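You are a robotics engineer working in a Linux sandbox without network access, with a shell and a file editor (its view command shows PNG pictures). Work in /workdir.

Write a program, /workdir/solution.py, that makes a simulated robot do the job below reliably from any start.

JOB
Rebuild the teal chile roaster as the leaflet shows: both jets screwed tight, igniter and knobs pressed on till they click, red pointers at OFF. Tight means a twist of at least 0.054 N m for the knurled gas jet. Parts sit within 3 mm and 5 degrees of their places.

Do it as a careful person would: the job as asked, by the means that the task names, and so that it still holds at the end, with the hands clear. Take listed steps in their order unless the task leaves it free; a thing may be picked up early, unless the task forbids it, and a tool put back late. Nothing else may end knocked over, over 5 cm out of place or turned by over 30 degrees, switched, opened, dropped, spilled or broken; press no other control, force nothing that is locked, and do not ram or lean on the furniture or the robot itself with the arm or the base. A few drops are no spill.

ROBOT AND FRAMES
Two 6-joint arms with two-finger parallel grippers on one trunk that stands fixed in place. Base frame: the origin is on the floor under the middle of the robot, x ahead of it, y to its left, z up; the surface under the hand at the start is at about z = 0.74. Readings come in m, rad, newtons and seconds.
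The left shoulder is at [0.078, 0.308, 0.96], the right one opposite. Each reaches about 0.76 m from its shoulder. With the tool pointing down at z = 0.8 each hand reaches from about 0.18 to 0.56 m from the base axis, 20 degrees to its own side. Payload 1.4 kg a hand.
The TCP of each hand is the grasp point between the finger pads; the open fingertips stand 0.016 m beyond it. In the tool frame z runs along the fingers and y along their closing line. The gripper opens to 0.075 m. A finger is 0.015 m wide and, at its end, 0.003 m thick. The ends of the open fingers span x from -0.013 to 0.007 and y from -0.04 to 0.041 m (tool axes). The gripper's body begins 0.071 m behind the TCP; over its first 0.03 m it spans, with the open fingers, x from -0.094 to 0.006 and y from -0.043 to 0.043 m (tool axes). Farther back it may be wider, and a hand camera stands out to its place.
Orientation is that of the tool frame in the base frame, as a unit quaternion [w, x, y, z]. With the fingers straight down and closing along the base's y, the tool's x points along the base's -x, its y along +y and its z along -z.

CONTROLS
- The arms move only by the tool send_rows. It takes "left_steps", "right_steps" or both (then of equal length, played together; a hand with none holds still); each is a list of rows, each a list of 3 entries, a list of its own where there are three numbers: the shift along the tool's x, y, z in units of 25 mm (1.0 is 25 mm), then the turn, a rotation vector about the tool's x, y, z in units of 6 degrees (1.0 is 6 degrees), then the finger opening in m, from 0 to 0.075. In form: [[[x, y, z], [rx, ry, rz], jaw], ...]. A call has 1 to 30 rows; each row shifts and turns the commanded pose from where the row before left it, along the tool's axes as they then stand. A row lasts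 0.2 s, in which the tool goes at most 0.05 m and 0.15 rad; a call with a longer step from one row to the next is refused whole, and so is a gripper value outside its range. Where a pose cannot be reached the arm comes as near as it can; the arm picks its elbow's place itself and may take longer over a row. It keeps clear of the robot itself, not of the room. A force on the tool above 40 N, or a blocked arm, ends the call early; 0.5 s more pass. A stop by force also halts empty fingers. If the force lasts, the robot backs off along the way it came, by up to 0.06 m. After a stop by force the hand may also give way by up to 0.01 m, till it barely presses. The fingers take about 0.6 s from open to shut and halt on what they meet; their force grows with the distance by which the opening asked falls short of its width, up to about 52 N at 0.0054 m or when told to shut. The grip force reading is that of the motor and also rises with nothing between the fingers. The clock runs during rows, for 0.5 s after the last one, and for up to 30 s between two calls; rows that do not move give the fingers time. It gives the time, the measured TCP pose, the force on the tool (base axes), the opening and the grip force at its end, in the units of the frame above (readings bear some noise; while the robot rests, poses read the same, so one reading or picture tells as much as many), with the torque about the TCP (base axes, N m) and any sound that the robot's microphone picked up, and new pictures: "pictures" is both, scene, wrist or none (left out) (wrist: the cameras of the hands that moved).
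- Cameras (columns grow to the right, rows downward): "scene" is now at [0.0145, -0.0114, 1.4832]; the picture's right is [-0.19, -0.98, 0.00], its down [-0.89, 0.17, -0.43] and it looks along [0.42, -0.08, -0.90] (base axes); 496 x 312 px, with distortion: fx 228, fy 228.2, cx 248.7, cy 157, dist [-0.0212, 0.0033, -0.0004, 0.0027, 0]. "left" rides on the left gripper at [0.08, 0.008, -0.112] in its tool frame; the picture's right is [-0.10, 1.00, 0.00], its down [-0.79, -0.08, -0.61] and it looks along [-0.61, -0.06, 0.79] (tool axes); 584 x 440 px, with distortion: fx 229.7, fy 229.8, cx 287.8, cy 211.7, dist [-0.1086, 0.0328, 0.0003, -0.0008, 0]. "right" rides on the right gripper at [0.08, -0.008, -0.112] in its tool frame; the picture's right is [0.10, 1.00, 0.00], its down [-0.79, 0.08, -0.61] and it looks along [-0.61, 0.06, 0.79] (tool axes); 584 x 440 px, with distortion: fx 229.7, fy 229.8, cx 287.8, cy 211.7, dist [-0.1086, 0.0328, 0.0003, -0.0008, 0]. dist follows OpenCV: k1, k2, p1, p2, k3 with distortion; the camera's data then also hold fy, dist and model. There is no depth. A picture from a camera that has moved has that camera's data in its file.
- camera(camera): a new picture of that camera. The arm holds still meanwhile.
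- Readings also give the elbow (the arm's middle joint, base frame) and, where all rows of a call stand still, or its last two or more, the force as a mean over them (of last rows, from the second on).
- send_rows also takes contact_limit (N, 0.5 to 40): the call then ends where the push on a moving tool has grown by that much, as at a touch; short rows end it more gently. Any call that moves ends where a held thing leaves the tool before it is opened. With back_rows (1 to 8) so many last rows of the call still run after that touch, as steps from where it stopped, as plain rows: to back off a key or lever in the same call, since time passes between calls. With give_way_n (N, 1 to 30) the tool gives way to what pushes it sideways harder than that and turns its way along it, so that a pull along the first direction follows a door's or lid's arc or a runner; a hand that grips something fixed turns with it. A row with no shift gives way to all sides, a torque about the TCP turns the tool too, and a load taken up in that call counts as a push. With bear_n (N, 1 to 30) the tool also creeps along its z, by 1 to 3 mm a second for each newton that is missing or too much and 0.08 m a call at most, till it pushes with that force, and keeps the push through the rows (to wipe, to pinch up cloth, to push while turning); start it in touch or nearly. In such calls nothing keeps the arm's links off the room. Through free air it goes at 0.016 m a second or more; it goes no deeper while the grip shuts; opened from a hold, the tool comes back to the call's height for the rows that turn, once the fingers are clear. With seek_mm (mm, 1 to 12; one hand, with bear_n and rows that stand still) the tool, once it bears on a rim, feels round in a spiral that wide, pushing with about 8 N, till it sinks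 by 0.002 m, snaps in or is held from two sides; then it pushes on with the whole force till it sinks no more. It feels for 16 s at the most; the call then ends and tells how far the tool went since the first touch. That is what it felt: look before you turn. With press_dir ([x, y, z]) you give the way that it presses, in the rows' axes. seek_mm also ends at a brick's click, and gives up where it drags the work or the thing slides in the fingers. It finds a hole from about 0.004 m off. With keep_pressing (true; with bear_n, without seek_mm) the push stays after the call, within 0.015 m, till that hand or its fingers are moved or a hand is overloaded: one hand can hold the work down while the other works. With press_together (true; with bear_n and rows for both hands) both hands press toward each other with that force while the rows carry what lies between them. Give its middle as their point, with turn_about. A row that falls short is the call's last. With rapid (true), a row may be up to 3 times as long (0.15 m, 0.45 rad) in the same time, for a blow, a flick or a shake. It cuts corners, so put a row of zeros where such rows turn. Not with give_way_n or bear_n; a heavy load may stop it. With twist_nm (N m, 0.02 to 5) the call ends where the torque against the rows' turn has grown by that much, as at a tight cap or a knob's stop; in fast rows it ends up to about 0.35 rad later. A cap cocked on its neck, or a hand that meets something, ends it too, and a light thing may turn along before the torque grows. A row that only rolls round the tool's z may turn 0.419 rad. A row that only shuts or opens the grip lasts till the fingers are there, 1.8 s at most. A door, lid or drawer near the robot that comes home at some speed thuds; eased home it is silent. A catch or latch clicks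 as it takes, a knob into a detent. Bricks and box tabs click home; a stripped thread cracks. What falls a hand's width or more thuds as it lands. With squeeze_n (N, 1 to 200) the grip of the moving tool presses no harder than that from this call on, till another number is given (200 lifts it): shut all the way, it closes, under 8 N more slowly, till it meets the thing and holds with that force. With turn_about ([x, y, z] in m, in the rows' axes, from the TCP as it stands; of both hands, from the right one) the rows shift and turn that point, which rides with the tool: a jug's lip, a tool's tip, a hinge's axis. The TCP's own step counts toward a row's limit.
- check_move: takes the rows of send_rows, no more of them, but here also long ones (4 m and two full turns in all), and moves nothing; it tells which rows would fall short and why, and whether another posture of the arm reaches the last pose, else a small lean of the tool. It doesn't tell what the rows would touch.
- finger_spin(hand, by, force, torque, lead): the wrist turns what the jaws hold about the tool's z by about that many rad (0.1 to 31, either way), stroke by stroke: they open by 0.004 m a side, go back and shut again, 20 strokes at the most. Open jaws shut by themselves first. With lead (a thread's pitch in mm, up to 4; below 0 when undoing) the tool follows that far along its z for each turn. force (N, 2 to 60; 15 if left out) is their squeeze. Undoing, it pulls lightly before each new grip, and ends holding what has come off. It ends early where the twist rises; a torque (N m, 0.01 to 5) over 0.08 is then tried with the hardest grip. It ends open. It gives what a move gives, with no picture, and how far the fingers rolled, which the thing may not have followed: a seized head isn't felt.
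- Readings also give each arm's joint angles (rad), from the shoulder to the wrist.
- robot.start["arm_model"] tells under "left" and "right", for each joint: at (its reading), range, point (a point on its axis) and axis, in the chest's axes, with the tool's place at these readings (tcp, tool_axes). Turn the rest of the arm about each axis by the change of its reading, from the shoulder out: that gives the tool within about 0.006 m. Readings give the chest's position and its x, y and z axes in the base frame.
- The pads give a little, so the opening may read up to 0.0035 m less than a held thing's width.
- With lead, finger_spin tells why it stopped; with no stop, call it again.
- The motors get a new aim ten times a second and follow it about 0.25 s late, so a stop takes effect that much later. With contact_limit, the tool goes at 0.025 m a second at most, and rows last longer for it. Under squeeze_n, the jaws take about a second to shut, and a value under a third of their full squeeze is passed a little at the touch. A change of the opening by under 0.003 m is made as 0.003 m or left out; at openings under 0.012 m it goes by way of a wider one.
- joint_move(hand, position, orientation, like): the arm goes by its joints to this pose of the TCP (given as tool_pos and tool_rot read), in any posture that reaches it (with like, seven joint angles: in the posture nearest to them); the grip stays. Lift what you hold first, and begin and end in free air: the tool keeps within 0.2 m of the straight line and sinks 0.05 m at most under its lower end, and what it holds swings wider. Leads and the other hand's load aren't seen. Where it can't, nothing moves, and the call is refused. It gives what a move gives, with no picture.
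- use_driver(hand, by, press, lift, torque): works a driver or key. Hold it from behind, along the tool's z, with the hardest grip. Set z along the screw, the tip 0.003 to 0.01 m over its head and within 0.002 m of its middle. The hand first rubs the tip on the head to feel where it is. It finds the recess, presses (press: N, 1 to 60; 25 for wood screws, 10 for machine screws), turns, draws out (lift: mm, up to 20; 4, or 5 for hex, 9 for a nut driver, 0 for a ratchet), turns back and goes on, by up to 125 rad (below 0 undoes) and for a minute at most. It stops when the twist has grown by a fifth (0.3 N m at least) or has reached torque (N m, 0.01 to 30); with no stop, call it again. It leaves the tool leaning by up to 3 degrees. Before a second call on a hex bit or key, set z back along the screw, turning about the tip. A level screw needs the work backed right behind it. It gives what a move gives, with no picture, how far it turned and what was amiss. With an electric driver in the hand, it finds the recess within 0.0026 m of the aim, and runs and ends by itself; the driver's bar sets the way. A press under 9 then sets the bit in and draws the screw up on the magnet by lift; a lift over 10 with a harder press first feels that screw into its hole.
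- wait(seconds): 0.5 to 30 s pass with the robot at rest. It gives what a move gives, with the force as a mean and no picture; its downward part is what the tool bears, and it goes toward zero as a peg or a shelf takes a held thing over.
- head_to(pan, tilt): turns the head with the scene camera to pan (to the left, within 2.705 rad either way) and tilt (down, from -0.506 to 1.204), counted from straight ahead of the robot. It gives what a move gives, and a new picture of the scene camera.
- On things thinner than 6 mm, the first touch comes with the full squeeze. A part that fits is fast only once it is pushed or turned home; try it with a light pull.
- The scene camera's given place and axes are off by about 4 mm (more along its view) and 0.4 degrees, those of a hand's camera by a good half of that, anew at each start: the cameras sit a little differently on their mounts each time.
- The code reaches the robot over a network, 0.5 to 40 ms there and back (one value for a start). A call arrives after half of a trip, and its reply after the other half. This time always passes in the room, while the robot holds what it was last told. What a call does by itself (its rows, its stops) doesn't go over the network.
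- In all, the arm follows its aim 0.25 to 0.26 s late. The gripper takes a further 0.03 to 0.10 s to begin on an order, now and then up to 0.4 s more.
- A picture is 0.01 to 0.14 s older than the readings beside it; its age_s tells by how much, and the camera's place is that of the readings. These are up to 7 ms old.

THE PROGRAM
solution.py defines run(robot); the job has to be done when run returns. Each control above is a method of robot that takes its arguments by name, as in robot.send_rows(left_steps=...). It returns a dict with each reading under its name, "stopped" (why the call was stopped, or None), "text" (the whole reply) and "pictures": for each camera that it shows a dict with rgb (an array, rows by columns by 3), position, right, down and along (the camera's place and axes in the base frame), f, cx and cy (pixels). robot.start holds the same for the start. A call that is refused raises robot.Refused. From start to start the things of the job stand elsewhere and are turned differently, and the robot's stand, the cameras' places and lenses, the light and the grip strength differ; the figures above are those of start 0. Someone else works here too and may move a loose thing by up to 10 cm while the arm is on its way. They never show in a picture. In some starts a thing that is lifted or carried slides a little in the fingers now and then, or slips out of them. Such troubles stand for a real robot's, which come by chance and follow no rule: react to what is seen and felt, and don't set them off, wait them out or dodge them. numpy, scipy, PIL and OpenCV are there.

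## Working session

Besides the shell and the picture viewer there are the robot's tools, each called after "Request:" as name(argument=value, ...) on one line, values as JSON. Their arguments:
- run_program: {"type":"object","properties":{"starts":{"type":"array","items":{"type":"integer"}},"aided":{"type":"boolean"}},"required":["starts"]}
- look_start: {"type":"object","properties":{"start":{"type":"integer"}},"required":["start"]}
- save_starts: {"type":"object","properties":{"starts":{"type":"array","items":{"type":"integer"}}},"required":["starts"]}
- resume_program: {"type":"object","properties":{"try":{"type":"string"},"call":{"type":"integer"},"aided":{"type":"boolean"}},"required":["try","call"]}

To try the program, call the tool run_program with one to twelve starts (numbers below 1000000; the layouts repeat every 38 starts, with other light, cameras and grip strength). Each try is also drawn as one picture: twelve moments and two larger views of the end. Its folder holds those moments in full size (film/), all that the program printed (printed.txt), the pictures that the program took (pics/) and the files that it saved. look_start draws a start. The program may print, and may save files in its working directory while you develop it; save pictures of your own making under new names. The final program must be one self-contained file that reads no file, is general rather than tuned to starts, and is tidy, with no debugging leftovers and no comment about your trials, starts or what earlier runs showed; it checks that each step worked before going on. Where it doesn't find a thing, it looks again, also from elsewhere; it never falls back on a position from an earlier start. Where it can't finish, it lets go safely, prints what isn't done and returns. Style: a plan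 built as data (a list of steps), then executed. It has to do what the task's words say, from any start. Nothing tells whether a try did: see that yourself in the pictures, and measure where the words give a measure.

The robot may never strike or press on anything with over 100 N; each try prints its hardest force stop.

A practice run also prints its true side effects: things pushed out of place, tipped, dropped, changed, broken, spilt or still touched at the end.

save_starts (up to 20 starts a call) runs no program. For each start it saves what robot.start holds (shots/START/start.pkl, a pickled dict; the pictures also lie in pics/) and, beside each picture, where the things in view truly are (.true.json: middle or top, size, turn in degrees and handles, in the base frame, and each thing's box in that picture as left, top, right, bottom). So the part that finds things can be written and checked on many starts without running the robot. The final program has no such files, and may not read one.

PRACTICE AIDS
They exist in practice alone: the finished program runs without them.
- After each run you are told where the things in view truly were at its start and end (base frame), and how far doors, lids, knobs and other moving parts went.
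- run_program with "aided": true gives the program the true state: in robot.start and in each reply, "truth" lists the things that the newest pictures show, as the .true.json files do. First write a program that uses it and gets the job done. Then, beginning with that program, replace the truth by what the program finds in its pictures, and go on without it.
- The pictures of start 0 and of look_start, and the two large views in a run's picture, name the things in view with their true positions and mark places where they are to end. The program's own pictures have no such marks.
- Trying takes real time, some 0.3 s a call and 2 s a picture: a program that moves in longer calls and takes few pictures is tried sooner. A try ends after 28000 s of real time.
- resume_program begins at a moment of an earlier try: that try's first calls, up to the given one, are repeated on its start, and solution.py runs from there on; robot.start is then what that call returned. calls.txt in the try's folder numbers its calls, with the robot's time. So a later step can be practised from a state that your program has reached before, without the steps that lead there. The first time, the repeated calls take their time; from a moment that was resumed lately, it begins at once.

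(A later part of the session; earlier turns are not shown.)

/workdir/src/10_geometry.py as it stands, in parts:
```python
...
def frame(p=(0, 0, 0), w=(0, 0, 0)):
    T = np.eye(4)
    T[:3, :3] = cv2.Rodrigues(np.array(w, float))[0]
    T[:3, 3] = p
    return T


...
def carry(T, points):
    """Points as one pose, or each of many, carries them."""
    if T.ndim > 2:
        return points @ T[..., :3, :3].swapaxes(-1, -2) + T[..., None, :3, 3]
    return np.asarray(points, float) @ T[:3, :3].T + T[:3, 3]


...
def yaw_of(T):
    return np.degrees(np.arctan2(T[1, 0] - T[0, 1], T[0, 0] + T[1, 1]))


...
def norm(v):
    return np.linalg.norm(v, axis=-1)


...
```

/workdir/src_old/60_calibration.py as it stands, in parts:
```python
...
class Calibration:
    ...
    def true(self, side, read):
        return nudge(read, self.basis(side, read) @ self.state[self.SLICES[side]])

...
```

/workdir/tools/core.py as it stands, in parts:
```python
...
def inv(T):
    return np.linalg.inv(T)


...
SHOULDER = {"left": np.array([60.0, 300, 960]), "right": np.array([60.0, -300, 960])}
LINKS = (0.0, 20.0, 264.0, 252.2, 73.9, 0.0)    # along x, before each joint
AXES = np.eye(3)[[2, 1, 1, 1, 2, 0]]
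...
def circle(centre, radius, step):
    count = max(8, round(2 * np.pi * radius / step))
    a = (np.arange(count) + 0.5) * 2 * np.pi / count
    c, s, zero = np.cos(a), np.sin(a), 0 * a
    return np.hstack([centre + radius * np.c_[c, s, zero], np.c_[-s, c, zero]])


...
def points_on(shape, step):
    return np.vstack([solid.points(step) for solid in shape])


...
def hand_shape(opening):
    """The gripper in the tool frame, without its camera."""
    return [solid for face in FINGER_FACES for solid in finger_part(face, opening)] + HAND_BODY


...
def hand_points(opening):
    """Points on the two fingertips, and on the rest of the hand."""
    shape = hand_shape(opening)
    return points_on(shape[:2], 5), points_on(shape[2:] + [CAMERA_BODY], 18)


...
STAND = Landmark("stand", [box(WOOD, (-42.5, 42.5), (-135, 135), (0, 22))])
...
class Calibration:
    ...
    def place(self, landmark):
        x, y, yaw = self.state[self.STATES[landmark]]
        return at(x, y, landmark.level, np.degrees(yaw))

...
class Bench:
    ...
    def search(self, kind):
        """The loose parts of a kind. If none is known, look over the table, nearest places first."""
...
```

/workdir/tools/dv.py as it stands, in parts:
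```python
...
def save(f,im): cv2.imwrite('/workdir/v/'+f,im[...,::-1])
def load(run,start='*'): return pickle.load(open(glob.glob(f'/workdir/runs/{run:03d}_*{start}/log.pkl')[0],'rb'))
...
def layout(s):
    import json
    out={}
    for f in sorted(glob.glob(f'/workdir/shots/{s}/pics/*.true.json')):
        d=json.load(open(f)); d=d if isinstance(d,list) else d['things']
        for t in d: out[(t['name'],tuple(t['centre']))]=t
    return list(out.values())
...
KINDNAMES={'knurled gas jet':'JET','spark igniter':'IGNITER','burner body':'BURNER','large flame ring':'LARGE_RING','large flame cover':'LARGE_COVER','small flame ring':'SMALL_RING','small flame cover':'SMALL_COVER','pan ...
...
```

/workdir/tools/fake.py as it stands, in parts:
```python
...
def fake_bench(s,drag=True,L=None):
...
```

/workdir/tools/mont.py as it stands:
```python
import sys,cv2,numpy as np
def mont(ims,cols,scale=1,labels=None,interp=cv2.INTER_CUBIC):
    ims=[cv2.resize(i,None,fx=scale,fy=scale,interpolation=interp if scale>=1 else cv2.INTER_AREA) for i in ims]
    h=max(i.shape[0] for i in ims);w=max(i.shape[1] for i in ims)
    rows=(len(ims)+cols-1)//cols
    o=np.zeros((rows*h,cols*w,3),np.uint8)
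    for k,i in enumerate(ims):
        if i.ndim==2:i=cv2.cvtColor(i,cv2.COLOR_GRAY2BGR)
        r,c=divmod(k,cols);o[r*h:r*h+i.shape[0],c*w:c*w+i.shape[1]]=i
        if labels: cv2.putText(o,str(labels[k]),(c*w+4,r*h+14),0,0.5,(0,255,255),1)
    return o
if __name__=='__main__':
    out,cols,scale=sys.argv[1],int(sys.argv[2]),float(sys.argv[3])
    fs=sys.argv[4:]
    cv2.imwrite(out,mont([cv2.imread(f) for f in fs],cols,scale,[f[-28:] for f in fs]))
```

```bash
cd /workdir; cat tools/dv.py | head -120; cat tools/fake.py; cat solution.py
```

```text
"""dev helpers around core"""
import sys; sys.path.insert(0,'/workdir/tools')
from core import *
import core, pickle, glob, time, os
from mont import mont
np.set_printoptions(precision=1,suppress=True,linewidth=170)
def save(f,im): cv2.imwrite('/workdir/v/'+f,im[...,::-1])
def load(run,start='*'): return pickle.load(open(glob.glob(f'/workdir/runs/{run:03d}_*{start}/log.pkl')[0],'rb'))
def fmt(T): return '(%.1f %.1f %.1f | yaw %.1f tilt %.1f)'%(*T[:3,3],yaw_of(T),tilt_of(T))
def fmtw(d): return '(%.1f %.1f %.1f | %.1f %.1f %.1f)'%(*d[:3],*np.degrees(d[3:]))
def true_roaster(truth):
    t=[t for t in truth if t['name']=='chile roaster'][0]
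    return at(t['centre'][0]*1000,t['centre'][1]*1000,800,t['yaw']+90)@at(23,0,0)
def dots(im,px,col,scale,r=6):
    for q in px:
        if np.isfinite(q).all() and abs(q).max()<2000: cv2.circle(im,tuple((((q+.5)*scale-.5)*8).round().astype(int)),r,col,-1,cv2.LINE_AA,3)
def big(shot,scale=2,gamma=0.75): return cv2.resize((255*(shot.rgb/255.)**gamma).astype(np.uint8),None,fx=scale,fy=scale,interpolation=cv2.INTER_CUBIC)
def draw(shot,model,pose,scale=2,im=None):
    im=big(shot,scale) if im is None else im
    P,px,n,off,w=model.measure(shot,pose,2); ok=(w>0.2)&(abs(off)<1)
    dots(im,px[ok],(0,255,0),scale); dots(im,px[~ok],(255,0,0),scale); return im
def wire(shot,shape,pose,scale=2,im=None,col=(255,0,255),step=2,hide=True):
    im=big(shot,scale) if im is None else im
    P=carry(pose,np.vstack([s.edges(carry(inv(pose),shot.eye),step) for s in shape])[:,:3])
    if hide:
        r=P-shot.eye; P=P[cast([(shape,pose)],shot.eye,r/norm(r)[:,None])[0]>norm(r)-0.5]
    dots(im,shot.project(P),col,scale,5); return im
def crop(im,shot,p,half,scale):
    c=((shot.project(p)+.5)*scale).astype(int); h=int(half*scale)
    im=cv2.copyMakeBorder(im,4*h,4*h,4*h,4*h,cv2.BORDER_CONSTANT); c=np.clip(c,-2*h,[im.shape[1]-6*h,im.shape[0]-6*h])+4*h
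    return im[c[1]-h:c[1]+h,c[0]-h:c[0]+h]
class Fake:
    def __init__(s,start): s.start=start

class Rec:
    """records calls, keeps truth, numbers calls"""
    def __init__(s,robot): s._r=robot; s.start=robot.start; s.log=[('start',{},robot.start)]; s.n=0; s.truth=list(robot.start.get('truth') or []); s.t=0; s.notes=[]
    def __getstate__(s): return dict(start=s.start,n=s.n,truth=s.truth,t=s.t)
    def __setstate__(s,d): s.__dict__.update(d); s.log=[]; s.notes=[]
    def __getattr__(s,name):
        if name.startswith('_'): raise AttributeError(name)
        if name=='Refused': return s._r.Refused
        def f(**k):
            r=getattr(s._r,name)(**k); s.n+=1; s.log.append((name,k,r)); s.t=r.get('time_s',s.t)
            if r.get('truth'): s.truth=r['truth']
            extra=' | '.join(l for l in r['text'].split('\n') if l.strip() and not l.startswith(('left_','right_','chest','time_s','head pan','left joints','right joints')))
            if extra and name not in('camera','head_to') or r.get('stopped'): print(f'   #{s.n} t{s.t:.0f} {name}: {extra[:400]}')
            return r
        return f
REC=[None]
def say(*a): print(f'#{REC[0].n} t{REC[0].t:.0f}',*a,flush=True)
def _note(tag,*a):
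    rec=REC[0]
    if len(a)>=3 and isinstance(a[2],Fit):
        shot,model,fit=a[:3]; say(tag,fmt(fit.pose),'score %.2f n %d'%(fit.score,fit.count),*[fmtw(x) if isinstance(x,np.ndarray) and x.shape==(6,) else x for x in a[3:]])
        keep(tag,shot,fit.pose)
    else: say(tag,*[fmt(x) if isinstance(x,np.ndarray) and x.shape==(4,4) else fmtw(x) if isinstance(x,np.ndarray) and x.shape==(6,) else '%.2f'%x if isinstance(x,float) else x for x in a])
def keep(tag,shot,pose=None,**k):
    rec=REC[0]
    rec.notes.append(dict(tag=tag,n=rec.n,pic=dict(rgb=shot.rgb,f=shot.focal[0],fy=shot.focal[1],cx=shot.centre[0],cy=shot.centre[1],dist=shot.dist),cam=shot.pose.copy(),bodies=list(shot.bodies),pose=pose,truth=rec.truth,**k))
core.note=_note
def reshot(n): return Shot(n['pic'],n['cam'],n['bodies'])
def notes(run,start='*'): return pickle.load(open(glob.glob(f'/workdir/runs/{run:03d}_*{start}/notes.pkl')[0],'rb'))
def begin(robot,state=None):
    if state:
        b=pickle.load(open(glob.glob('/workdir/runs/'+state)[0],'rb')); b.robot._r=robot; REC[0]=b.robot; return b
    REC[0]=Rec(robot); return Bench(REC[0])
def mark(b,tag=''):
    pickle.dump(b,open(f'state{REC[0].n}.pkl','wb')); say('== checkpoint',tag)
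def end():
    rec=REC[0]; pickle.dump(rec.notes,open('notes.pkl','wb'))
    pickle.dump([(n,k,{a:b for a,b in r.items() if a!='pictures'}) for n,k,r in rec.log],open('log.pkl','wb'))
def things(name): return [t for t in REC[0].truth if t['name']==name]
def show(arm,tag,T=None):
    r=arm.reply; h=arm.side; J=forward(h,arm.q)[1]; W=np.linalg.solve(J.T,STIFFNESS*(arm.command-arm.bias-arm.q))
    say(tag,h,fmt(arm.pose),'' if T is None else 'err '+fmtw(twist(arm.pose,T)),'F',np.array(r.get(h+'_mean force',r[h+'_wrist_force'])),'Fk',W[:3],'Tz',r[h+'_torque'][2],'w %.1f'%arm.width,'g',r[h+'_grip_force'])
def plane(shot,T,xr,yr,res=0.2,step=10,gamma=0.6,vertical=False):
    """picture laid on the x-y plane of T (or its x-z plane), x to the right, y/z up, with a grid"""
    xs=np.arange(xr[0],xr[1],res); ys=np.arange(yr[1],yr[0],-res); X,Y=np.meshgrid(xs,ys)
    P=np.stack([X,0*X,Y] if vertical else [X,Y,0*X],-1)
    im=cv2.remap((255*(shot.rgb/255.)**gamma).astype(np.uint8),shot.project(carry(T,P)).astype(np.float32),None,cv2.INTER_CUBIC); o=im.copy()
    for x in np.arange(np.ceil(xr[0]/step)*step,xr[1],step):
        c=int(round((x-xr[0])/res)); cv2.line(o,(c,0),(c,len(ys)),(0,0,255)); [cv2.putText(k,'%d'%x,(c+1,10),0,.35,(0,0,255)) for k in(o,im)]
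    for y in np.arange(np.ceil(yr[0]/step)*step,yr[1],step):
        c=int(round((yr[1]-y)/res)); cv2.line(o,(0,c),(len(xs),c),(0,0,255)); [cv2.putText(k,'%d'%y,(0,c-1),0,.35,(0,0,255)) for k in(o,im)]
    return cv2.addWeighted(im,.75,o,.25,0)
def facing(shot,p):
    """frame at p whose x-z plane faces the camera"""
    d=np.array(p)-shot.eye; return at(*p,np.degrees(np.arctan2(d[1],d[0]))-90)
def tpose(t): return at(*(1000*np.array(t['centre'])),t['yaw'])
def nearest(name,p): 
    c=things(name)
    return min(c,key=lambda t:norm(1000*np.array(t['centre'])-p)) if c else None
def tshow(b,name,p):
    t=nearest(name,np.array(p))
    if t is None: return say(name,'not in truth')
    TR=[x for x in REC[0].truth if x['name']=='chile roaster']
    TR=true_roaster(TR) if TR else b.roaster
    say('   truth',name,1000*np.array(t['centre']),'yaw',t['yaw'],'tilt',t['tilt'],'z',t['foot_top_z'],'size',t['size'],'| on roaster',carry(inv(TR),1000*np.array(t['centre'])),'roaster',fmt(TR))
def snap(b,arm,tag,name=None):
    s=b.shoot(arm); keep(tag,s,arm.pose,width=arm.width)
    if name: tshow(b,name,arm.pose[:3,3])
    return s
def resync(arm):
    q=Rotation.from_matrix(arm.read[:3,:3]).as_quat()
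    arm.take(arm.robot.joint_move(hand=arm.side,position=(arm.read[:3,3]/1000).tolist(),orientation=[q[3],*q[:3]]))
    arm.command=arm.q
def dmont(run,out,idx=None,half=110,scale=2,cols=4,p=(0,0,10),start='*'):
    N=notes(run,start); ims=[];lab=[]
    for i,n in enumerate(N):
        if idx is not None and i not in idx: continue
        if idx is None and n['tag']=='roaster': continue
        s=reshot(n); ims.append(crop(big(s,scale),s,carry(s.bodies[0][1],p),half,scale)[...,::-1]); lab.append(f"{i} {n['tag']} #{n['n']}")
    cv2.imwrite('/workdir/v/'+out,mont(ims,cols,1,lab))
def spin(b,arm,P,total0=0):
    """P(z,yaw); returns when tight"""
    mid=np.degrees(np.arctan2(*(P(0,0)[:3,3]-SHOULDER[arm.side])[1::-1])); cur=mid; total=total0; hits=0
    while total<1400:
        z=max(3.5,6-total/360)
        arm.grip(23)
import sys; sys.path.insert(0,'/workdir/tools')
from dv import *
core.note=lambda *a:None
START=pickle.load(open('/workdir/shots/0/start.pkl','rb'))
def fake_bench(s,drag=True,L=None):
    b=Bench(Fake(START)); L=L or layout(s); c=b.calibration; rng=np.random.default_rng(s)
    R=true_roaster(L)
    if drag: R[0,3]=345 if abs(yaw_of(R))<90 else 320
    c.put(ROASTER,R,1,1)
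    sup=sorted([part_pose(t) for t in L if t['name']=='pan support'],key=lambda T:T[1,3])
    S=sup[0]@at(0,109,-6); S=at(*S[:2,3],740,wrap(yaw_of(S),180)); c.put(STAND,S,1,1); c.put(BOARD,at(S[0,3]+112,S[1,3]+590,740),1,1)
    for t in L:
        if t['name'] in KINDNAMES:
            T=part_pose(t); k=kind_of(t)
            if k is IGNITER and t['tilt']>45: T=at(*(1000*np.array(t['centre'][:2])),740,rng.uniform(0,360))@k.rests[1]
            if k is KNOB: T=T@at(0,0,0,rng.choice([0,180]))
            if k is not SUPPORT: b.loose.append(Part(k,T))
    b.loose+=[Part(SUPPORT,h) for h in b.homes(SUPPORT)]
    for k in(JET,IGNITER):
        for h in b.homes(k):
            if b.missing(k) and all(norm((p.pose-h)[:3,3])>10 for p in b.loose): b.loose.append(Part(k,h))
    return b
def lean(T): return np.degrees(np.arccos(-T[2,2]))
if __name__=='__main__':
    for s in map(int,sys.argv[1:]):
        b=fake_bench(s); out=[]; t0=time.time()
        for step in PLAN:
            txt=''
            for n in range(5):
                r=min((Route(b,p,step) for p in b.loose if p.kind is step.kind),key=lambda r:r.cost)
                if r.cost>HOPELESS: txt+=' FAIL%.0f'%r.cost; break
                a=r.arm; W=r.part.pose@r.grasp; a.hold=r.grip; a.held=inv(r.grasp)
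                c,st,turn=r.destination(a)
                txt+=('%.0f'%r.cost if n==0 else '+')+a.side[0].upper()+'%.0f/%.1f'%(lean(W),a.angles(W)[2])
                r.part.pose=st
                if st is r.stations[0]: break
            b.loose.remove(r.part); b.fitted.append(step); out.append(txt)
        print(s,' '.join(out),'t%.0f'%(time.time()-t0),flush=True)
import sys; sys.path.insert(0,'/workdir/tools')
from dr import *
def run(robot):
    b=Bench(robot); L,R=b.arms; out=[]; rng=np.random.default_rng(1)
    for arm in b.arms: b.park(arm)
    L.travel(hand_pose((330,150,900),-20,5),b.relief()); cur=forward('left',L.command)[0]
    n=0
    while n<700:
        p=(rng.uniform(130,340),rng.uniform(-200,200),rng.uniform(760,960))
        T=hand_pose(p,L.heading(np.array(p)),rng.uniform(-15,35),rng.uniform(-25,25) if n%2 else 0)@at(0,0,0,rng.uniform(-110,110))
        q=inverse('left',T)
        if (np.minimum(q-LOW,HIGH-q)<0.05).any(): continue
        s=inv(cur)@T; n+=1
        try: r=robot.check_move(left_steps=[[(s[:3,3]/25).tolist(),(Rotation.from_matrix(s[:3,:3]).as_rotvec(degrees=True)/6).tolist(),0.04]])['text']
        except robot.Refused as e: r='REF '+str(e)
        out.append((T,q,r))
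    pickle.dump(out,open('chk.pkl','wb'))
```

```bash
cd /workdir; cat > /tmp/a.py <<'E'
import sys; sys.path.insert(0,'/workdir/tools')
from dv import *
import collections,re
D=pickle.load(open('runs/036_start2/chk.pkl','rb'))
c=collections.Counter(re.sub(r'[\d.]+','N',t)[:260] for T,q,t in D)
for k,v in c.most_common(8): print(v,k)
Ts=np.array([d[0] for d in D]); y=np.array(['body' in d[2] for d in D]); ok=np.array([('body' not in d[2]) for d in D])
# search tool-frame point + body shape
best=[]
for px in range(-120,121,15):
  for py in (-45,0,45):
    for pz in range(-260,1,20):
        P=carry(Ts,np.array([[px,py,pz],[px,-py,pz]]))
        for name,f in (('x',P[...,0].min(1)),('r',norm(P[...,:2]).min(1))):
            o=np.argsort(f); e=np.cumsum(~y[o])+ (y.sum()-np.cumsum(y[o])); best.append((e.min(),name,px,py,pz,f[o][e.argmin()]))
best.sort(); 
for b in best[:10]: print(b)
E
python /tmp/a.py
```

```text
485 every row is in reach
141 left hand would fall short: row N (row N: the arm would meet the robot's body; short by N m and N rad; no clear posture reaches the last pose from here)
31 left hand would fall short: row N (row N: the arm would meet the robot's body; short by N m and N rad; no clear posture reaches the last pose from here; it does with the tool turned by [-N, N, -N] rad about the base axes)
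23 left hand would fall short: row N (row N: the arm would meet the robot's body; short by N m and N rad; no clear posture reaches the last pose from here; it does with the tool turned by [N, N, -N] rad about the base axes)
13 left hand would fall short: row N (row N: the arm would meet the robot's body; short by N m and N rad; no clear posture reaches the last pose from here; it does with the tool turned by [N, N, N] rad about the base axes)
7 left hand would fall short: row N (row N: the arm would meet the robot's body; short by N m and N rad; no clear posture reaches the last pose from here; it does with the tool turned by [-N, N, N] rad about the base axes)
(np.int64(133), 'x', -15, -45, -20, np.float64(172.7472728070329))
(np.int64(133), 'x', -15, 45, -20, np.float64(172.7472728070329))
(np.int64(134), 'x', -15, 0, -20, np.float64(204.86341963959936))
(np.int64(134), 'x', 0, -45, -60, np.float64(172.33967651874482))
(np.int64(134), 'x', 0, -45, -40, np.float64(174.5927478299329))
(np.int64(134), 'x', 0, 45, -60, np.float64(172.33967651874482))
(np.int64(134), 'x', 0, 45, -40, np.float64(174.5927478299329))
(np.int64(135), 'x', -30, -45, -60, np.float64(182.28204639937684))
(np.int64(135), 'x', -30, 45, -60, np.float64(182.28204639937684))
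(np.int64(136), 'x', -15, -45, -80, np.float64(181.5107176237274))
```

```bash
cd /workdir; cat > /tmp/a.py <<'E'
import sys; sys.path.insert(0,'/workdir/tools')
from dv import *
import collections,re
D=pickle.load(open('runs/036_start2/chk.pkl','rb'))
Ts=np.array([d[0] for d in D]); Q=np.array([d[1] for d in D]); y=np.array(['body' in d[2] for d in D])
short=np.array([[float(x) for x in re.search(r'short by ([\d.]+) m and ([\d.]+) rad',d[2]).groups()] if 'body' in d[2] else [0,0] for d in D])
F=dict(x=Ts[:,0,3],y=Ts[:,1,3],z=Ts[:,2,3],**{f'q{i}':Q[:,i] for i in range(6)},tx=Ts[:,0,0],ty=Ts[:,1,0],zx=Ts[:,0,2],zy=Ts[:,1,2],r=norm(Ts[:,:2,3]))
def chain(q):
    T=frame(SHOULDER['left']); P=[]
    for link,axis,a in zip(LINKS,AXES,q):
        T=T@frame((link,0,0),axis*a); P.append(T[:3,3])
    return P
C=np.array([chain(q) for q in Q])
for i in range(2,5):
    for k in range(3): F[f'J{i}{"xyz"[k]}']=C[:,i,k]
res=[]
for a,b in itertools.combinations(F,2):
    A=(F[a]-F[a].mean())/F[a].std(); B=(F[b]-F[b].mean())/F[b].std()
    d=np.hypot(A[:,None]-A,B[:,None]-B); np.fill_diagonal(d,9); nn=np.argsort(d,1)[:,:5]
    res.append((((y[nn].mean(1)>.5)!=y).sum(),a,b))
res.sort(); print(res[:8])
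im=np.full((500,1500,3),255,np.uint8)
for k,(e,a,b) in enumerate(res[:3]):
    A=(F[a]-F[a].min())/np.ptp(F[a]); B=(F[b]-F[b].min())/np.ptp(F[b])
    for u,v,c in zip(A,B,y): cv2.circle(im,(int(k*500+20+460*u),int(480-460*v)),3,(255,0,0) if c else (0,160,0),-1)
    cv2.putText(im,f'{a} {F[a].min():.2f}..{F[a].max():.2f} / {b} {F[b].min():.2f}..{F[b].max():.2f}',(k*500+5,14),0,.5,(0,0,0))
save('a.png',im)
print(np.percentile(short[y],[5,25,50,75,95],axis=0).T*1000)
E
python /tmp/a.py
```

```text
[(np.int64(69), 'z', 'J4x'), (np.int64(70), 'z', 'J3x'), (np.int64(71), 'x', 'J3z'), (np.int64(73), 'x', 'z'), (np.int64(74), 'J3z', 'J4x'), (np.int64(76), 'J4x', 'J4z'), (np.int64(79), 'x', 'J4z'), (np.int64(84), 'J3x', 'J3z')]
[[  7.7  25.5  42.   69.  118.3]
 [ 35.   87.  192.  410.  890. ]]
```

View /workdir/v/a.png

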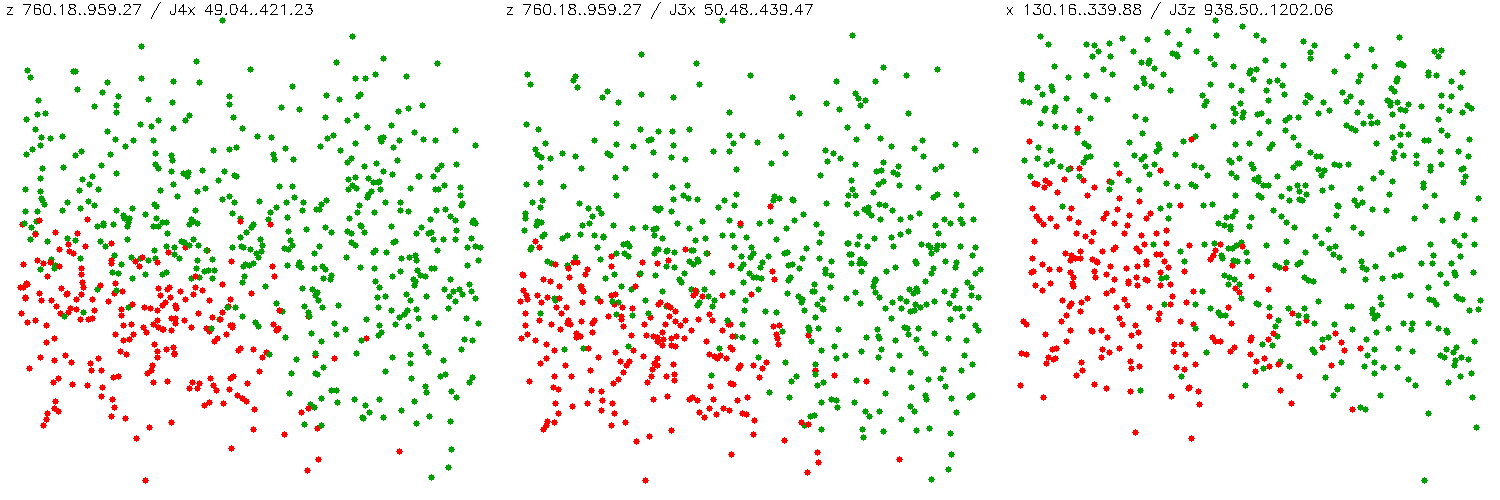

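```bash
cd /workdir; cat > /tmp/a.py <<'E'
import sys; sys.path.insert(0,'/workdir/tools')
from dv import *
from scipy.optimize import minimize
D=pickle.load(open('runs/036_start2/chk.pkl','rb'))
Ts=np.array([d[0] for d in D]); Q=np.array([d[1] for d in D]); y=np.array(['body' in d[2] for d in D])
tips,rest=hand_points(40)
sets=dict(all=np.vstack([tips[::5],rest]),nocam=np.vstack([tips[::5],points_on(hand_shape(40)[2:],18)]),tcp=np.array([[0,0,0.],[0,0,-60]]))
for name,pts in sets.items():
    P=carry(Ts,pts); best=[]
    for X in range(100,260,10):
      for Y in range(60,320,20):
        for Z in range(800,1100,15):
            d=np.maximum(np.maximum(P[...,0]-X,abs(P[...,1])-Y),P[...,2]-Z).min(1)
            best.append((((d<0)!=y).sum(),X,Y,Z))
    best.sort(); print(name,best[:5])
E
time python /tmp/a.py
```

```text
all [(np.int64(31), 170, 220, 860), (np.int64(31), 170, 240, 860), (np.int64(31), 170, 260, 860), (np.int64(31), 170, 280, 860), (np.int64(31), 170, 300, 860)]
nocam [(np.int64(34), 170, 240, 875), (np.int64(34), 170, 260, 875), (np.int64(34), 170, 280, 875), (np.int64(34), 170, 300, 875), (np.int64(35), 170, 220, 875)]
tcp [(np.int64(65), 210, 200, 875), (np.int64(65), 210, 220, 875), (np.int64(65), 210, 240, 875), (np.int64(65), 210, 260, 875), (np.int64(65), 210, 280, 875)]
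real	0m5.104s
user	0m5.175s
sys	0m0.075s
```

```bash
cd /workdir; cat > /tmp/a.py <<'E'
import sys; sys.path.insert(0,'/workdir/tools')
from dv import *
D=pickle.load(open('runs/036_start2/chk.pkl','rb'))
Ts=np.array([d[0] for d in D]); Q=np.array([d[1] for d in D]); y=np.array(['body' in d[2] for d in D])
tips,rest=hand_points(40)
pts=np.vstack([tips[::5],rest]); P=carry(Ts,pts); best=[]
for X in range(140,200,5):
  for Z in range(820,900,5):
    for m in (0,10,20,30):
        d=norm(np.maximum(0,np.stack([P[...,0]-X+m,P[...,2]-Z+m],-1))).min(1)-m-1e-6
        best.append((((d<0)!=y).sum(),X,Z,m))
best.sort(); print(best[:6]); e,X,Z,m=best[0]
d=np.maximum(P[...,0]-X,P[...,2]-Z).min(1)
for i in np.where((d<0)!=y)[0]: print(y[i],'%.0f'%d[i],Ts[i][:3,3],'z',Ts[i][:3,2].round(1),'x',Ts[i][:3,0].round(1),Q[i].round(1))
E
time python /tmp/a.py
```

```text
[(np.int64(30), 170, 855, 0), (np.int64(31), 170, 855, 10), (np.int64(31), 170, 860, 0), (np.int64(31), 175, 855, 0), (np.int64(31), 175, 855, 10), (np.int64(32), 170, 865, 0)]
True 11 [143.8 185.8 889.1] z [ 0.2 -0.5 -0.8] x [ 0.4  0.8 -0.4] [-1.2 -2.7  2.6  1.1  0.   0.7]
True 4 [216.9  74.7 825.9] z [ 0.2 -0.2 -1. ] x [ 0.3  0.9 -0.2] [-1.1 -1.5  2.2  0.6  0.   0.8]
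True 10 [231.6 114.9 831.9] z [ 0.1 -0.2 -1. ] x [ 0.6  0.8 -0.1] [-0.9 -1.6  2.3  0.7 -0.1  1.3]
False -3 [221.6 122.8 806.9] z [ 0.4 -0.2 -0.9] x [-0.9 -0.3 -0.4] [-0.8 -1.7  2.6  0.2  0.1 -1. ]
True 9 [153.   17.4 884.9] z [ 0.1 -0.2 -1. ] x [-0.9 -0.4  0. ] [-1.1 -1.6  2.   0.9 -0.  -1.5]
True 45 [156.5 190.2 924.3] z [ 0.3 -0.3 -0.9] x [0.8 0.6 0. ] [-1.4 -2.5  2.4  1.3  0.2  1.1]
True 4 [197.1 144.9 841.4] z [-0.1  0.1 -1. ] x [-0.5 -0.9 -0. ] [-0.7 -1.6  2.2  1.1  0.  -1.7]
True 4 [ 207.6 -147.9  851.4] z [ 0.2 -0.5 -0.8] x [ 0.1  0.8 -0.5] [-1.3 -1.1  1.6  0.5  0.   0.3]
True 0 [194.1  51.3 829.6] z [ 0.2 -0.4 -0.9] x [-0.9 -0.3 -0.1] [-0.9 -1.6  2.4  0.4 -0.1 -1.2]
True 16 [134.4 179.7 888.2] z [ 0.1 -0.1 -1. ] x [-0.7  0.7 -0.2] [-1.  -2.   2.3  1.2 -0.  -0.1]
True 15 [ 160.9 -173.5  896.2] z [ 0.3 -0.5 -0.8] x [-0.9 -0.4 -0.1] [-1.3 -1.2  1.6  0.6  0.2 -1.7]
True 6 [251.3  61.1 842.1] z [ 0.3 -0.3 -0.9] x [0.9 0.4 0.1] [-1.1 -1.6  2.3  0.5  0.1  1.6]
True 6 [205.2  -2.  824.3] z [-0.   0.1 -1. ] x [-0.4  0.9  0.1] [-1.1 -0.9  1.4  1.2  0.  -0. ]
True 1 [171.2 192.6 870.3] z [-0.1  0.1 -1. ] x [-0.7 -0.7  0. ] [-0.5 -1.8  2.3  1.2  0.  -1.3]
True 6 [141.2  32.9 884.8] z [ 0.5 -0.1 -0.9] x [ 0.2  1.  -0. ] [-1.6 -1.4  1.9  1.   0.5  0.2]
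True 6 [ 221.5 -113.7  855.7] z [ 0.2 -0.4 -0.9] x [ 0.9  0.4 -0. ] [-1.3 -1.2  1.7  0.6  0.1  1.4]
True 7 [203.2  22.9 871.3] z [ 0.1  0.2 -1. ] x [0.3 0.9 0.2] [-1.3 -1.1  1.5  1.3  0.2  0.6]
True 8 [ 227.1 -113.8  845.6] z [ 0.2 -0.5 -0.9] x [ 0.7  0.7 -0.2] [-1.3 -1.1  1.7  0.5  0.1  1.1]
True 4 [219.3 126.5 831.2] z [ 0.1 -0.1 -1. ] x [ 0.4  0.9 -0.1] [-1.  -1.6  2.3  0.7  0.   1. ]
True 5 [164.  -18.9 882.2] z [ 0.1 -0.3 -0.9] x [1.  0.3 0. ] [-1.4 -1.5  2.   0.7  0.1  1.5]
True 3 [ 194.2 -131.   872.4] z [ 0.1 -0.3 -1. ] x [-0.1  1.  -0.3] [-1.3 -0.9  1.1  1.1  0.   0.2]
True 12 [228.5 -51.3 810.1] z [-0.1 -0.4 -0.9] x [ 0.5  0.8 -0.4] [-1.1 -1.1  1.8  0.6 -0.3  0.9]
True 9 [ 218.4 -117.   824.2] z [ 0.1 -0.2 -1. ] x [ 0.   1.  -0.2] [-1.2 -0.9  1.2  1.   0.   0.3]
True 8 [235.6 116.4 825.1] z [-0.  -0.5 -0.9] x [ 0.8  0.5 -0.3] [-0.7 -1.7  2.4  0.6 -0.4  1.8]
False -11 [281.1 168.3 815.8] z [ 0.5 -0.3 -0.8] x [-0.6  0.6 -0.6] [-0.6 -1.7  2.5  0.1  0.   0.1]
True 11 [150.5  64.9 889.3] z [ 0.4 -0.2 -0.9] x [0.5 0.8 0. ] [-1.5 -1.7  2.1  0.9  0.4  0.6]
True 7 [157.4 176.6 885.2] z [ 0.5 -0.  -0.9] x [-0.7 -0.7 -0.3] [-1.1 -2.4  2.5  1.2  0.4 -1.7]
True 39 [208.3 160.  910.2] z [ 0.5 -0.3 -0.8] x [-0.7  0.4 -0.6] [-0.8 -2.2  2.4  0.8  0.1 -0.2]
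False -2 [292.   46.4 765.2] z [ 0.4  0.1 -0.9] x [-0.7  0.7 -0.3] [-1.  -1.   1.8  0.6  0.4 -0.3]
True 6 [ 241.5 -105.8  778. ] z [ 0.2 -0.4 -0.9] x [ 0.1  0.9 -0.4] [-1.2 -0.9  1.7  0.4  0.   0.5]
real	0m7.389s
user	0m5.598s
sys	0m1.925s
```

```bash
cd /workdir; sed -n 120,200p tools/dv.py; cat > /tmp/a.py <<'E'
import sys; sys.path.insert(0,'/workdir/tools')
from fake import *
for s in range(38):
    L=layout(s); b=fake_bench(s); S=b.calibration.place(STAND)
    for t in L:
        if t['name']==[k for k,v in KINDNAMES.items() if v=='IGNITER'][0]:
            print(s,'stand',S[:2,3],'%.0f'%yaw_of(S),'ign',carry(inv(S),1000*np.array(t['centre'])),t['yaw'],t['tilt'],t['size'])
E
python /tmp/a.py; python -c "
import json,glob
print([t for t in json.load(open(glob.glob('/workdir/shots/1/pics/*scene.true.json')[0]))['things'] if 'ign' in t['name']])" 2>&1 | cut -c1-600
```

```text
        arm.grip(23)
        arm.follow([arm.angles(P(z,y))+arm.bias for y in np.linspace(cur,mid+100,20)],46); cur=mid+100
        arm.settle(P(z,cur),within=1.2,tries=2)
        arm.grip(0,squeeze_n=20)
        while cur>mid-90:
            d=min(cur-(mid-100),max(20,980-total))
            arm.play([arm.angles(P(z,y))+arm.bias for y in np.linspace(cur,cur-d,int(d/7.5)+2)[1:]]); cur-=d; total+=d
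            tz=arm.reply[arm.side+'_torque'][2]; lag=(arm.command-arm.bias-arm.q)[5]*1000
            say('spin %.0f Tz %.2f lag %.1f w %.1f'%(total,tz,lag,arm.width),fmtw(twist(arm.pose,P(z,cur))))
            hits=hits+1 if (tz-0.045)/0.16+(lag-7)/16>1.1 else 0
            if hits==2: arm.relax(); arm.grip(23); return True
    return False
def lower(arm,P,zs,amp=0.5):
    for z in zs:
        arm.play(arm.angles(P(z))+arm.bias+amp*DITHER); show(arm,f'z{z}',P(0))
def layout(s):
    import json
    out={}
    for f in sorted(glob.glob(f'/workdir/shots/{s}/pics/*.true.json')):
        d=json.load(open(f)); d=d if isinstance(d,list) else d['things']
        for t in d: out[(t['name'],tuple(t['centre']))]=t
    return list(out.values())
def xpick(b,arm,name,W,opening,sq=40,up=25):
    arm.jaw=opening; b.use(arm).travel(raised(W,up)); arm.settle(raised(W,up),tries=1); snap(b,arm,'above')
    arm.line(W); arm.settle(W,within=1,tries=2); show(arm,'at',W)
    arm.grip(0,squeeze_n=sq); show(arm,'gripped',W); snap(b,arm,'gripped',name)
    arm.line(raised(W,40)); arm.settle(raised(W,40),tries=1); arm.play([arm.command]*3); show(arm,'lifted',raised(W,40)); snap(b,arm,'lifted',name)
def xput(b,arm,name,P,hover,offsets,depth=-3):
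    """P(z,d) hand pose"""
    arm.travel(P(hover+10,(0,0))); arm.settle(P(hover+10,(0,0)),tries=2); b.sight_roaster(arm,snap(b,arm,'over',name))
    for d in offsets:
        arm.line(P(hover,d)); arm.settle(P(hover,d),tries=2); snap(b,arm,'hover',name)
        for z in np.linspace(hover,depth,4)[1:]: arm.play(arm.angles(P(z,d))+arm.bias+0.6*DITHER)
        show(arm,f'down {d}',P(0,(0,0))); snap(b,arm,f'down{d}',name)
def xrelease(b,arm,name,opening):
    T=arm.pose; arm.follow([arm.angles(T)+arm.bias],20); arm.grip(opening); arm.line(raised(T,30)); snap(b,arm,'released',name); mark(b,name)
KINDNAMES={'knurled gas jet':'JET','spark igniter':'IGNITER','burner body':'BURNER','large flame ring':'LARGE_RING','large flame cover':'LARGE_COVER','small flame ring':'SMALL_RING','small flame cover':'SMALL_COVER','pan support':'SUPPORT','gas knob':'KNOB','roasting screen':'SCREEN'}
def kind_of(t): return getattr(core,KINDNAMES[t['name']])
def part_pose(t):
    c=1000*np.array(t['centre']); n=t['name']; h={'knurled gas jet':16,'spark igniter':32,'burner body':43,'large flame cover':12,'pan support':77,'gas knob':28,'roasting screen':36}.get(n,14)
    if n=='spark igniter' and t['tilt']>45: return at(*c,t['yaw'])@frame(w=(0,np.pi/2,0))@at(0,0,-16)
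    T=at(*c,t['yaw'])@at(0,0,-h/2)
    if n=='pan support': return T@at(0,0,0,180)@at(-19.5,0,0)
    if n=='roasting screen': return T@at(-36,0,0)
    return T@at(0,0,0,90)
def set32(): return pickle.load(open('/workdir/tools/set32.pkl','rb'))
def setshot(o): return Shot(o['pic'],o['cam'],[(hand_shape(o['width']),o['hand'])] if 'hand' in o else [])
0 stand [ 494.5 -346. ] 0 ign [ 0.5 61.  29. ] -90.0 0 [0.012, 0.012, 0.032]
1 stand [ 494.5 -296. ] 0 ign [-51.5  32.    6. ] 89.0 90 [0.012, 0.012, 0.032]
2 stand [ 450.6 -285.4] 1 ign [ 0.5 60.4 29. ] -89.0 0 [0.012, 0.012, 0.032]
3 stand [ 448.6 -402.4] 1 ign [-55.6  58.3   6. ] -126.0 90 [0.012, 0.012, 0.032]
4 stand [ 444.5 -296. ] 0 ign [ 0.5 61.  29. ] -90.0 0 [0.012, 0.012, 0.032]
5 stand [ 494.5 -296. ] 0 ign [ 0.5 61.  29. ] -90.0 0 [0.012, 0.012, 0.032]
7 stand [ 502.2 -232.1] -3 ign [-0.4 61.2 29. ] -93.0 0 [0.012, 0.012, 0.032]
8 stand [ 494.5 -246. ] 0 ign [ 0.5 61.  29. ] -90.0 0 [0.012, 0.012, 0.032]
9 stand [ 444.5 -296. ] -0 ign [-55.5  57.    6. ] 137.0 90 [0.012, 0.012, 0.032]
10 stand [ 444.5 -296. ] 0 ign [55.5 49.   6. ] 75.0 90 [0.012, 0.012, 0.032]
11 stand [ 444.5 -296. ] 0 ign [-55.5  67.    6. ] 139.0 90 [0.012, 0.012, 0.032]
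12 stand [ 444.5 -346. ] 0 ign [52.5 53.   6. ] 75.0 90 [0.012, 0.012, 0.032]
13 stand [ 447.5 -303. ] 0 ign [-55.5  76.    6. ] -115.0 90 [0.012, 0.012, 0.032]
14 stand [ 444.5 -296. ] 0 ign [ 0.5 61.  29. ] -90.0 0 [0.012, 0.012, 0.032]
15 stand [ 444.5 -296. ] 0 ign [ 0.5 61.  29. ] -90.0 0 [0.012, 0.012, 0.032]
16 stand [ 446.7 -286.7] 2 ign [ 1.4 60.7 29. ] -88.0 0 [0.012, 0.012, 0.032]
17 stand [ 444.5 -246. ] 0 ign [-54.5  24.    6. ] -113.0 90 [0.012, 0.012, 0.032]
18 stand [ 444.5 -385. ] 0 ign [-55.5  67.    6. ] -141.0 90 [0.012, 0.012, 0.032]
19 stand [ 501.6 -236.4] 1 ign [ 0.5 61.4 29. ] -89.0 0 [0.012, 0.012, 0.032]
20 stand [ 494.5 -246. ] 0 ign [-54.5  72.    6. ] -99.0 90 [0.012, 0.012, 0.032]
22 stand [ 494.5 -346. ] 0 ign [ 0.5 61.  29. ] -90.0 0 [0.012, 0.012, 0.032]
23 stand [ 494.8 -409.2] 3 ign [-57.7  41.2   6. ] 143.0 90 [0.012, 0.012, 0.032]
24 stand [ 448.3 -390.4] -2 ign [-51.2  81.6   6. ] -110.0 90 [0.012, 0.012, 0.032]
25 stand [ 444.5 -196. ] 0 ign [-54.5  72.    6. ] -92.0 90 [0.012, 0.012, 0.032]
26 stand [ 494.5 -196. ] 0 ign [-53.5  37.    6. ] -105.0 90 [0.012, 0.012, 0.032]
27 stand [ 444.5 -246. ] 0 ign [59.5 81.   6. ] -133.0 90 [0.012, 0.012, 0.032]
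28 stand [ 444.3 -295.4] -2 ign [ 0.5 61.4 29. ] -92.0 0 [0.012, 0.012, 0.032]
29 stand [ 444.5 -296. ] 0 ign [52.5 67.   6. ] -88.0 90 [0.012, 0.012, 0.032]
30 stand [ 444.5 -296. ] 0 ign [ 0.5 61.  29. ] -90.0 0 [0.012, 0.012, 0.032]
31 stand [ 449.2 -299.1] -3 ign [-53.6  44.4   6. ] -104.0 90 [0.012, 0.012, 0.032]
32 stand [ 444.5 -246. ] 0 ign [52.5 47.   6. ] -96.0 90 [0.012, 0.012, 0.032]
33 stand [ 447.8 -307.2] 3 ign [56.1 74.3  6. ] 133.0 90 [0.012, 0.012, 0.032]
37 stand [ 445.5 -292. ] -0 ign [ 1.5 61.  29. ] -90.0 0 [0.012, 0.012, 0.032]
[{'name': 'spark igniter', 'centre': [0.443, -0.264, 0.746], 'size': [0.012, 0.012, 0.032], 'yaw': 89.0, 'tilt': 90, 'foot_top_z': [0.74, 0.752], 'box': [331, 224, 341, 228]}]
```

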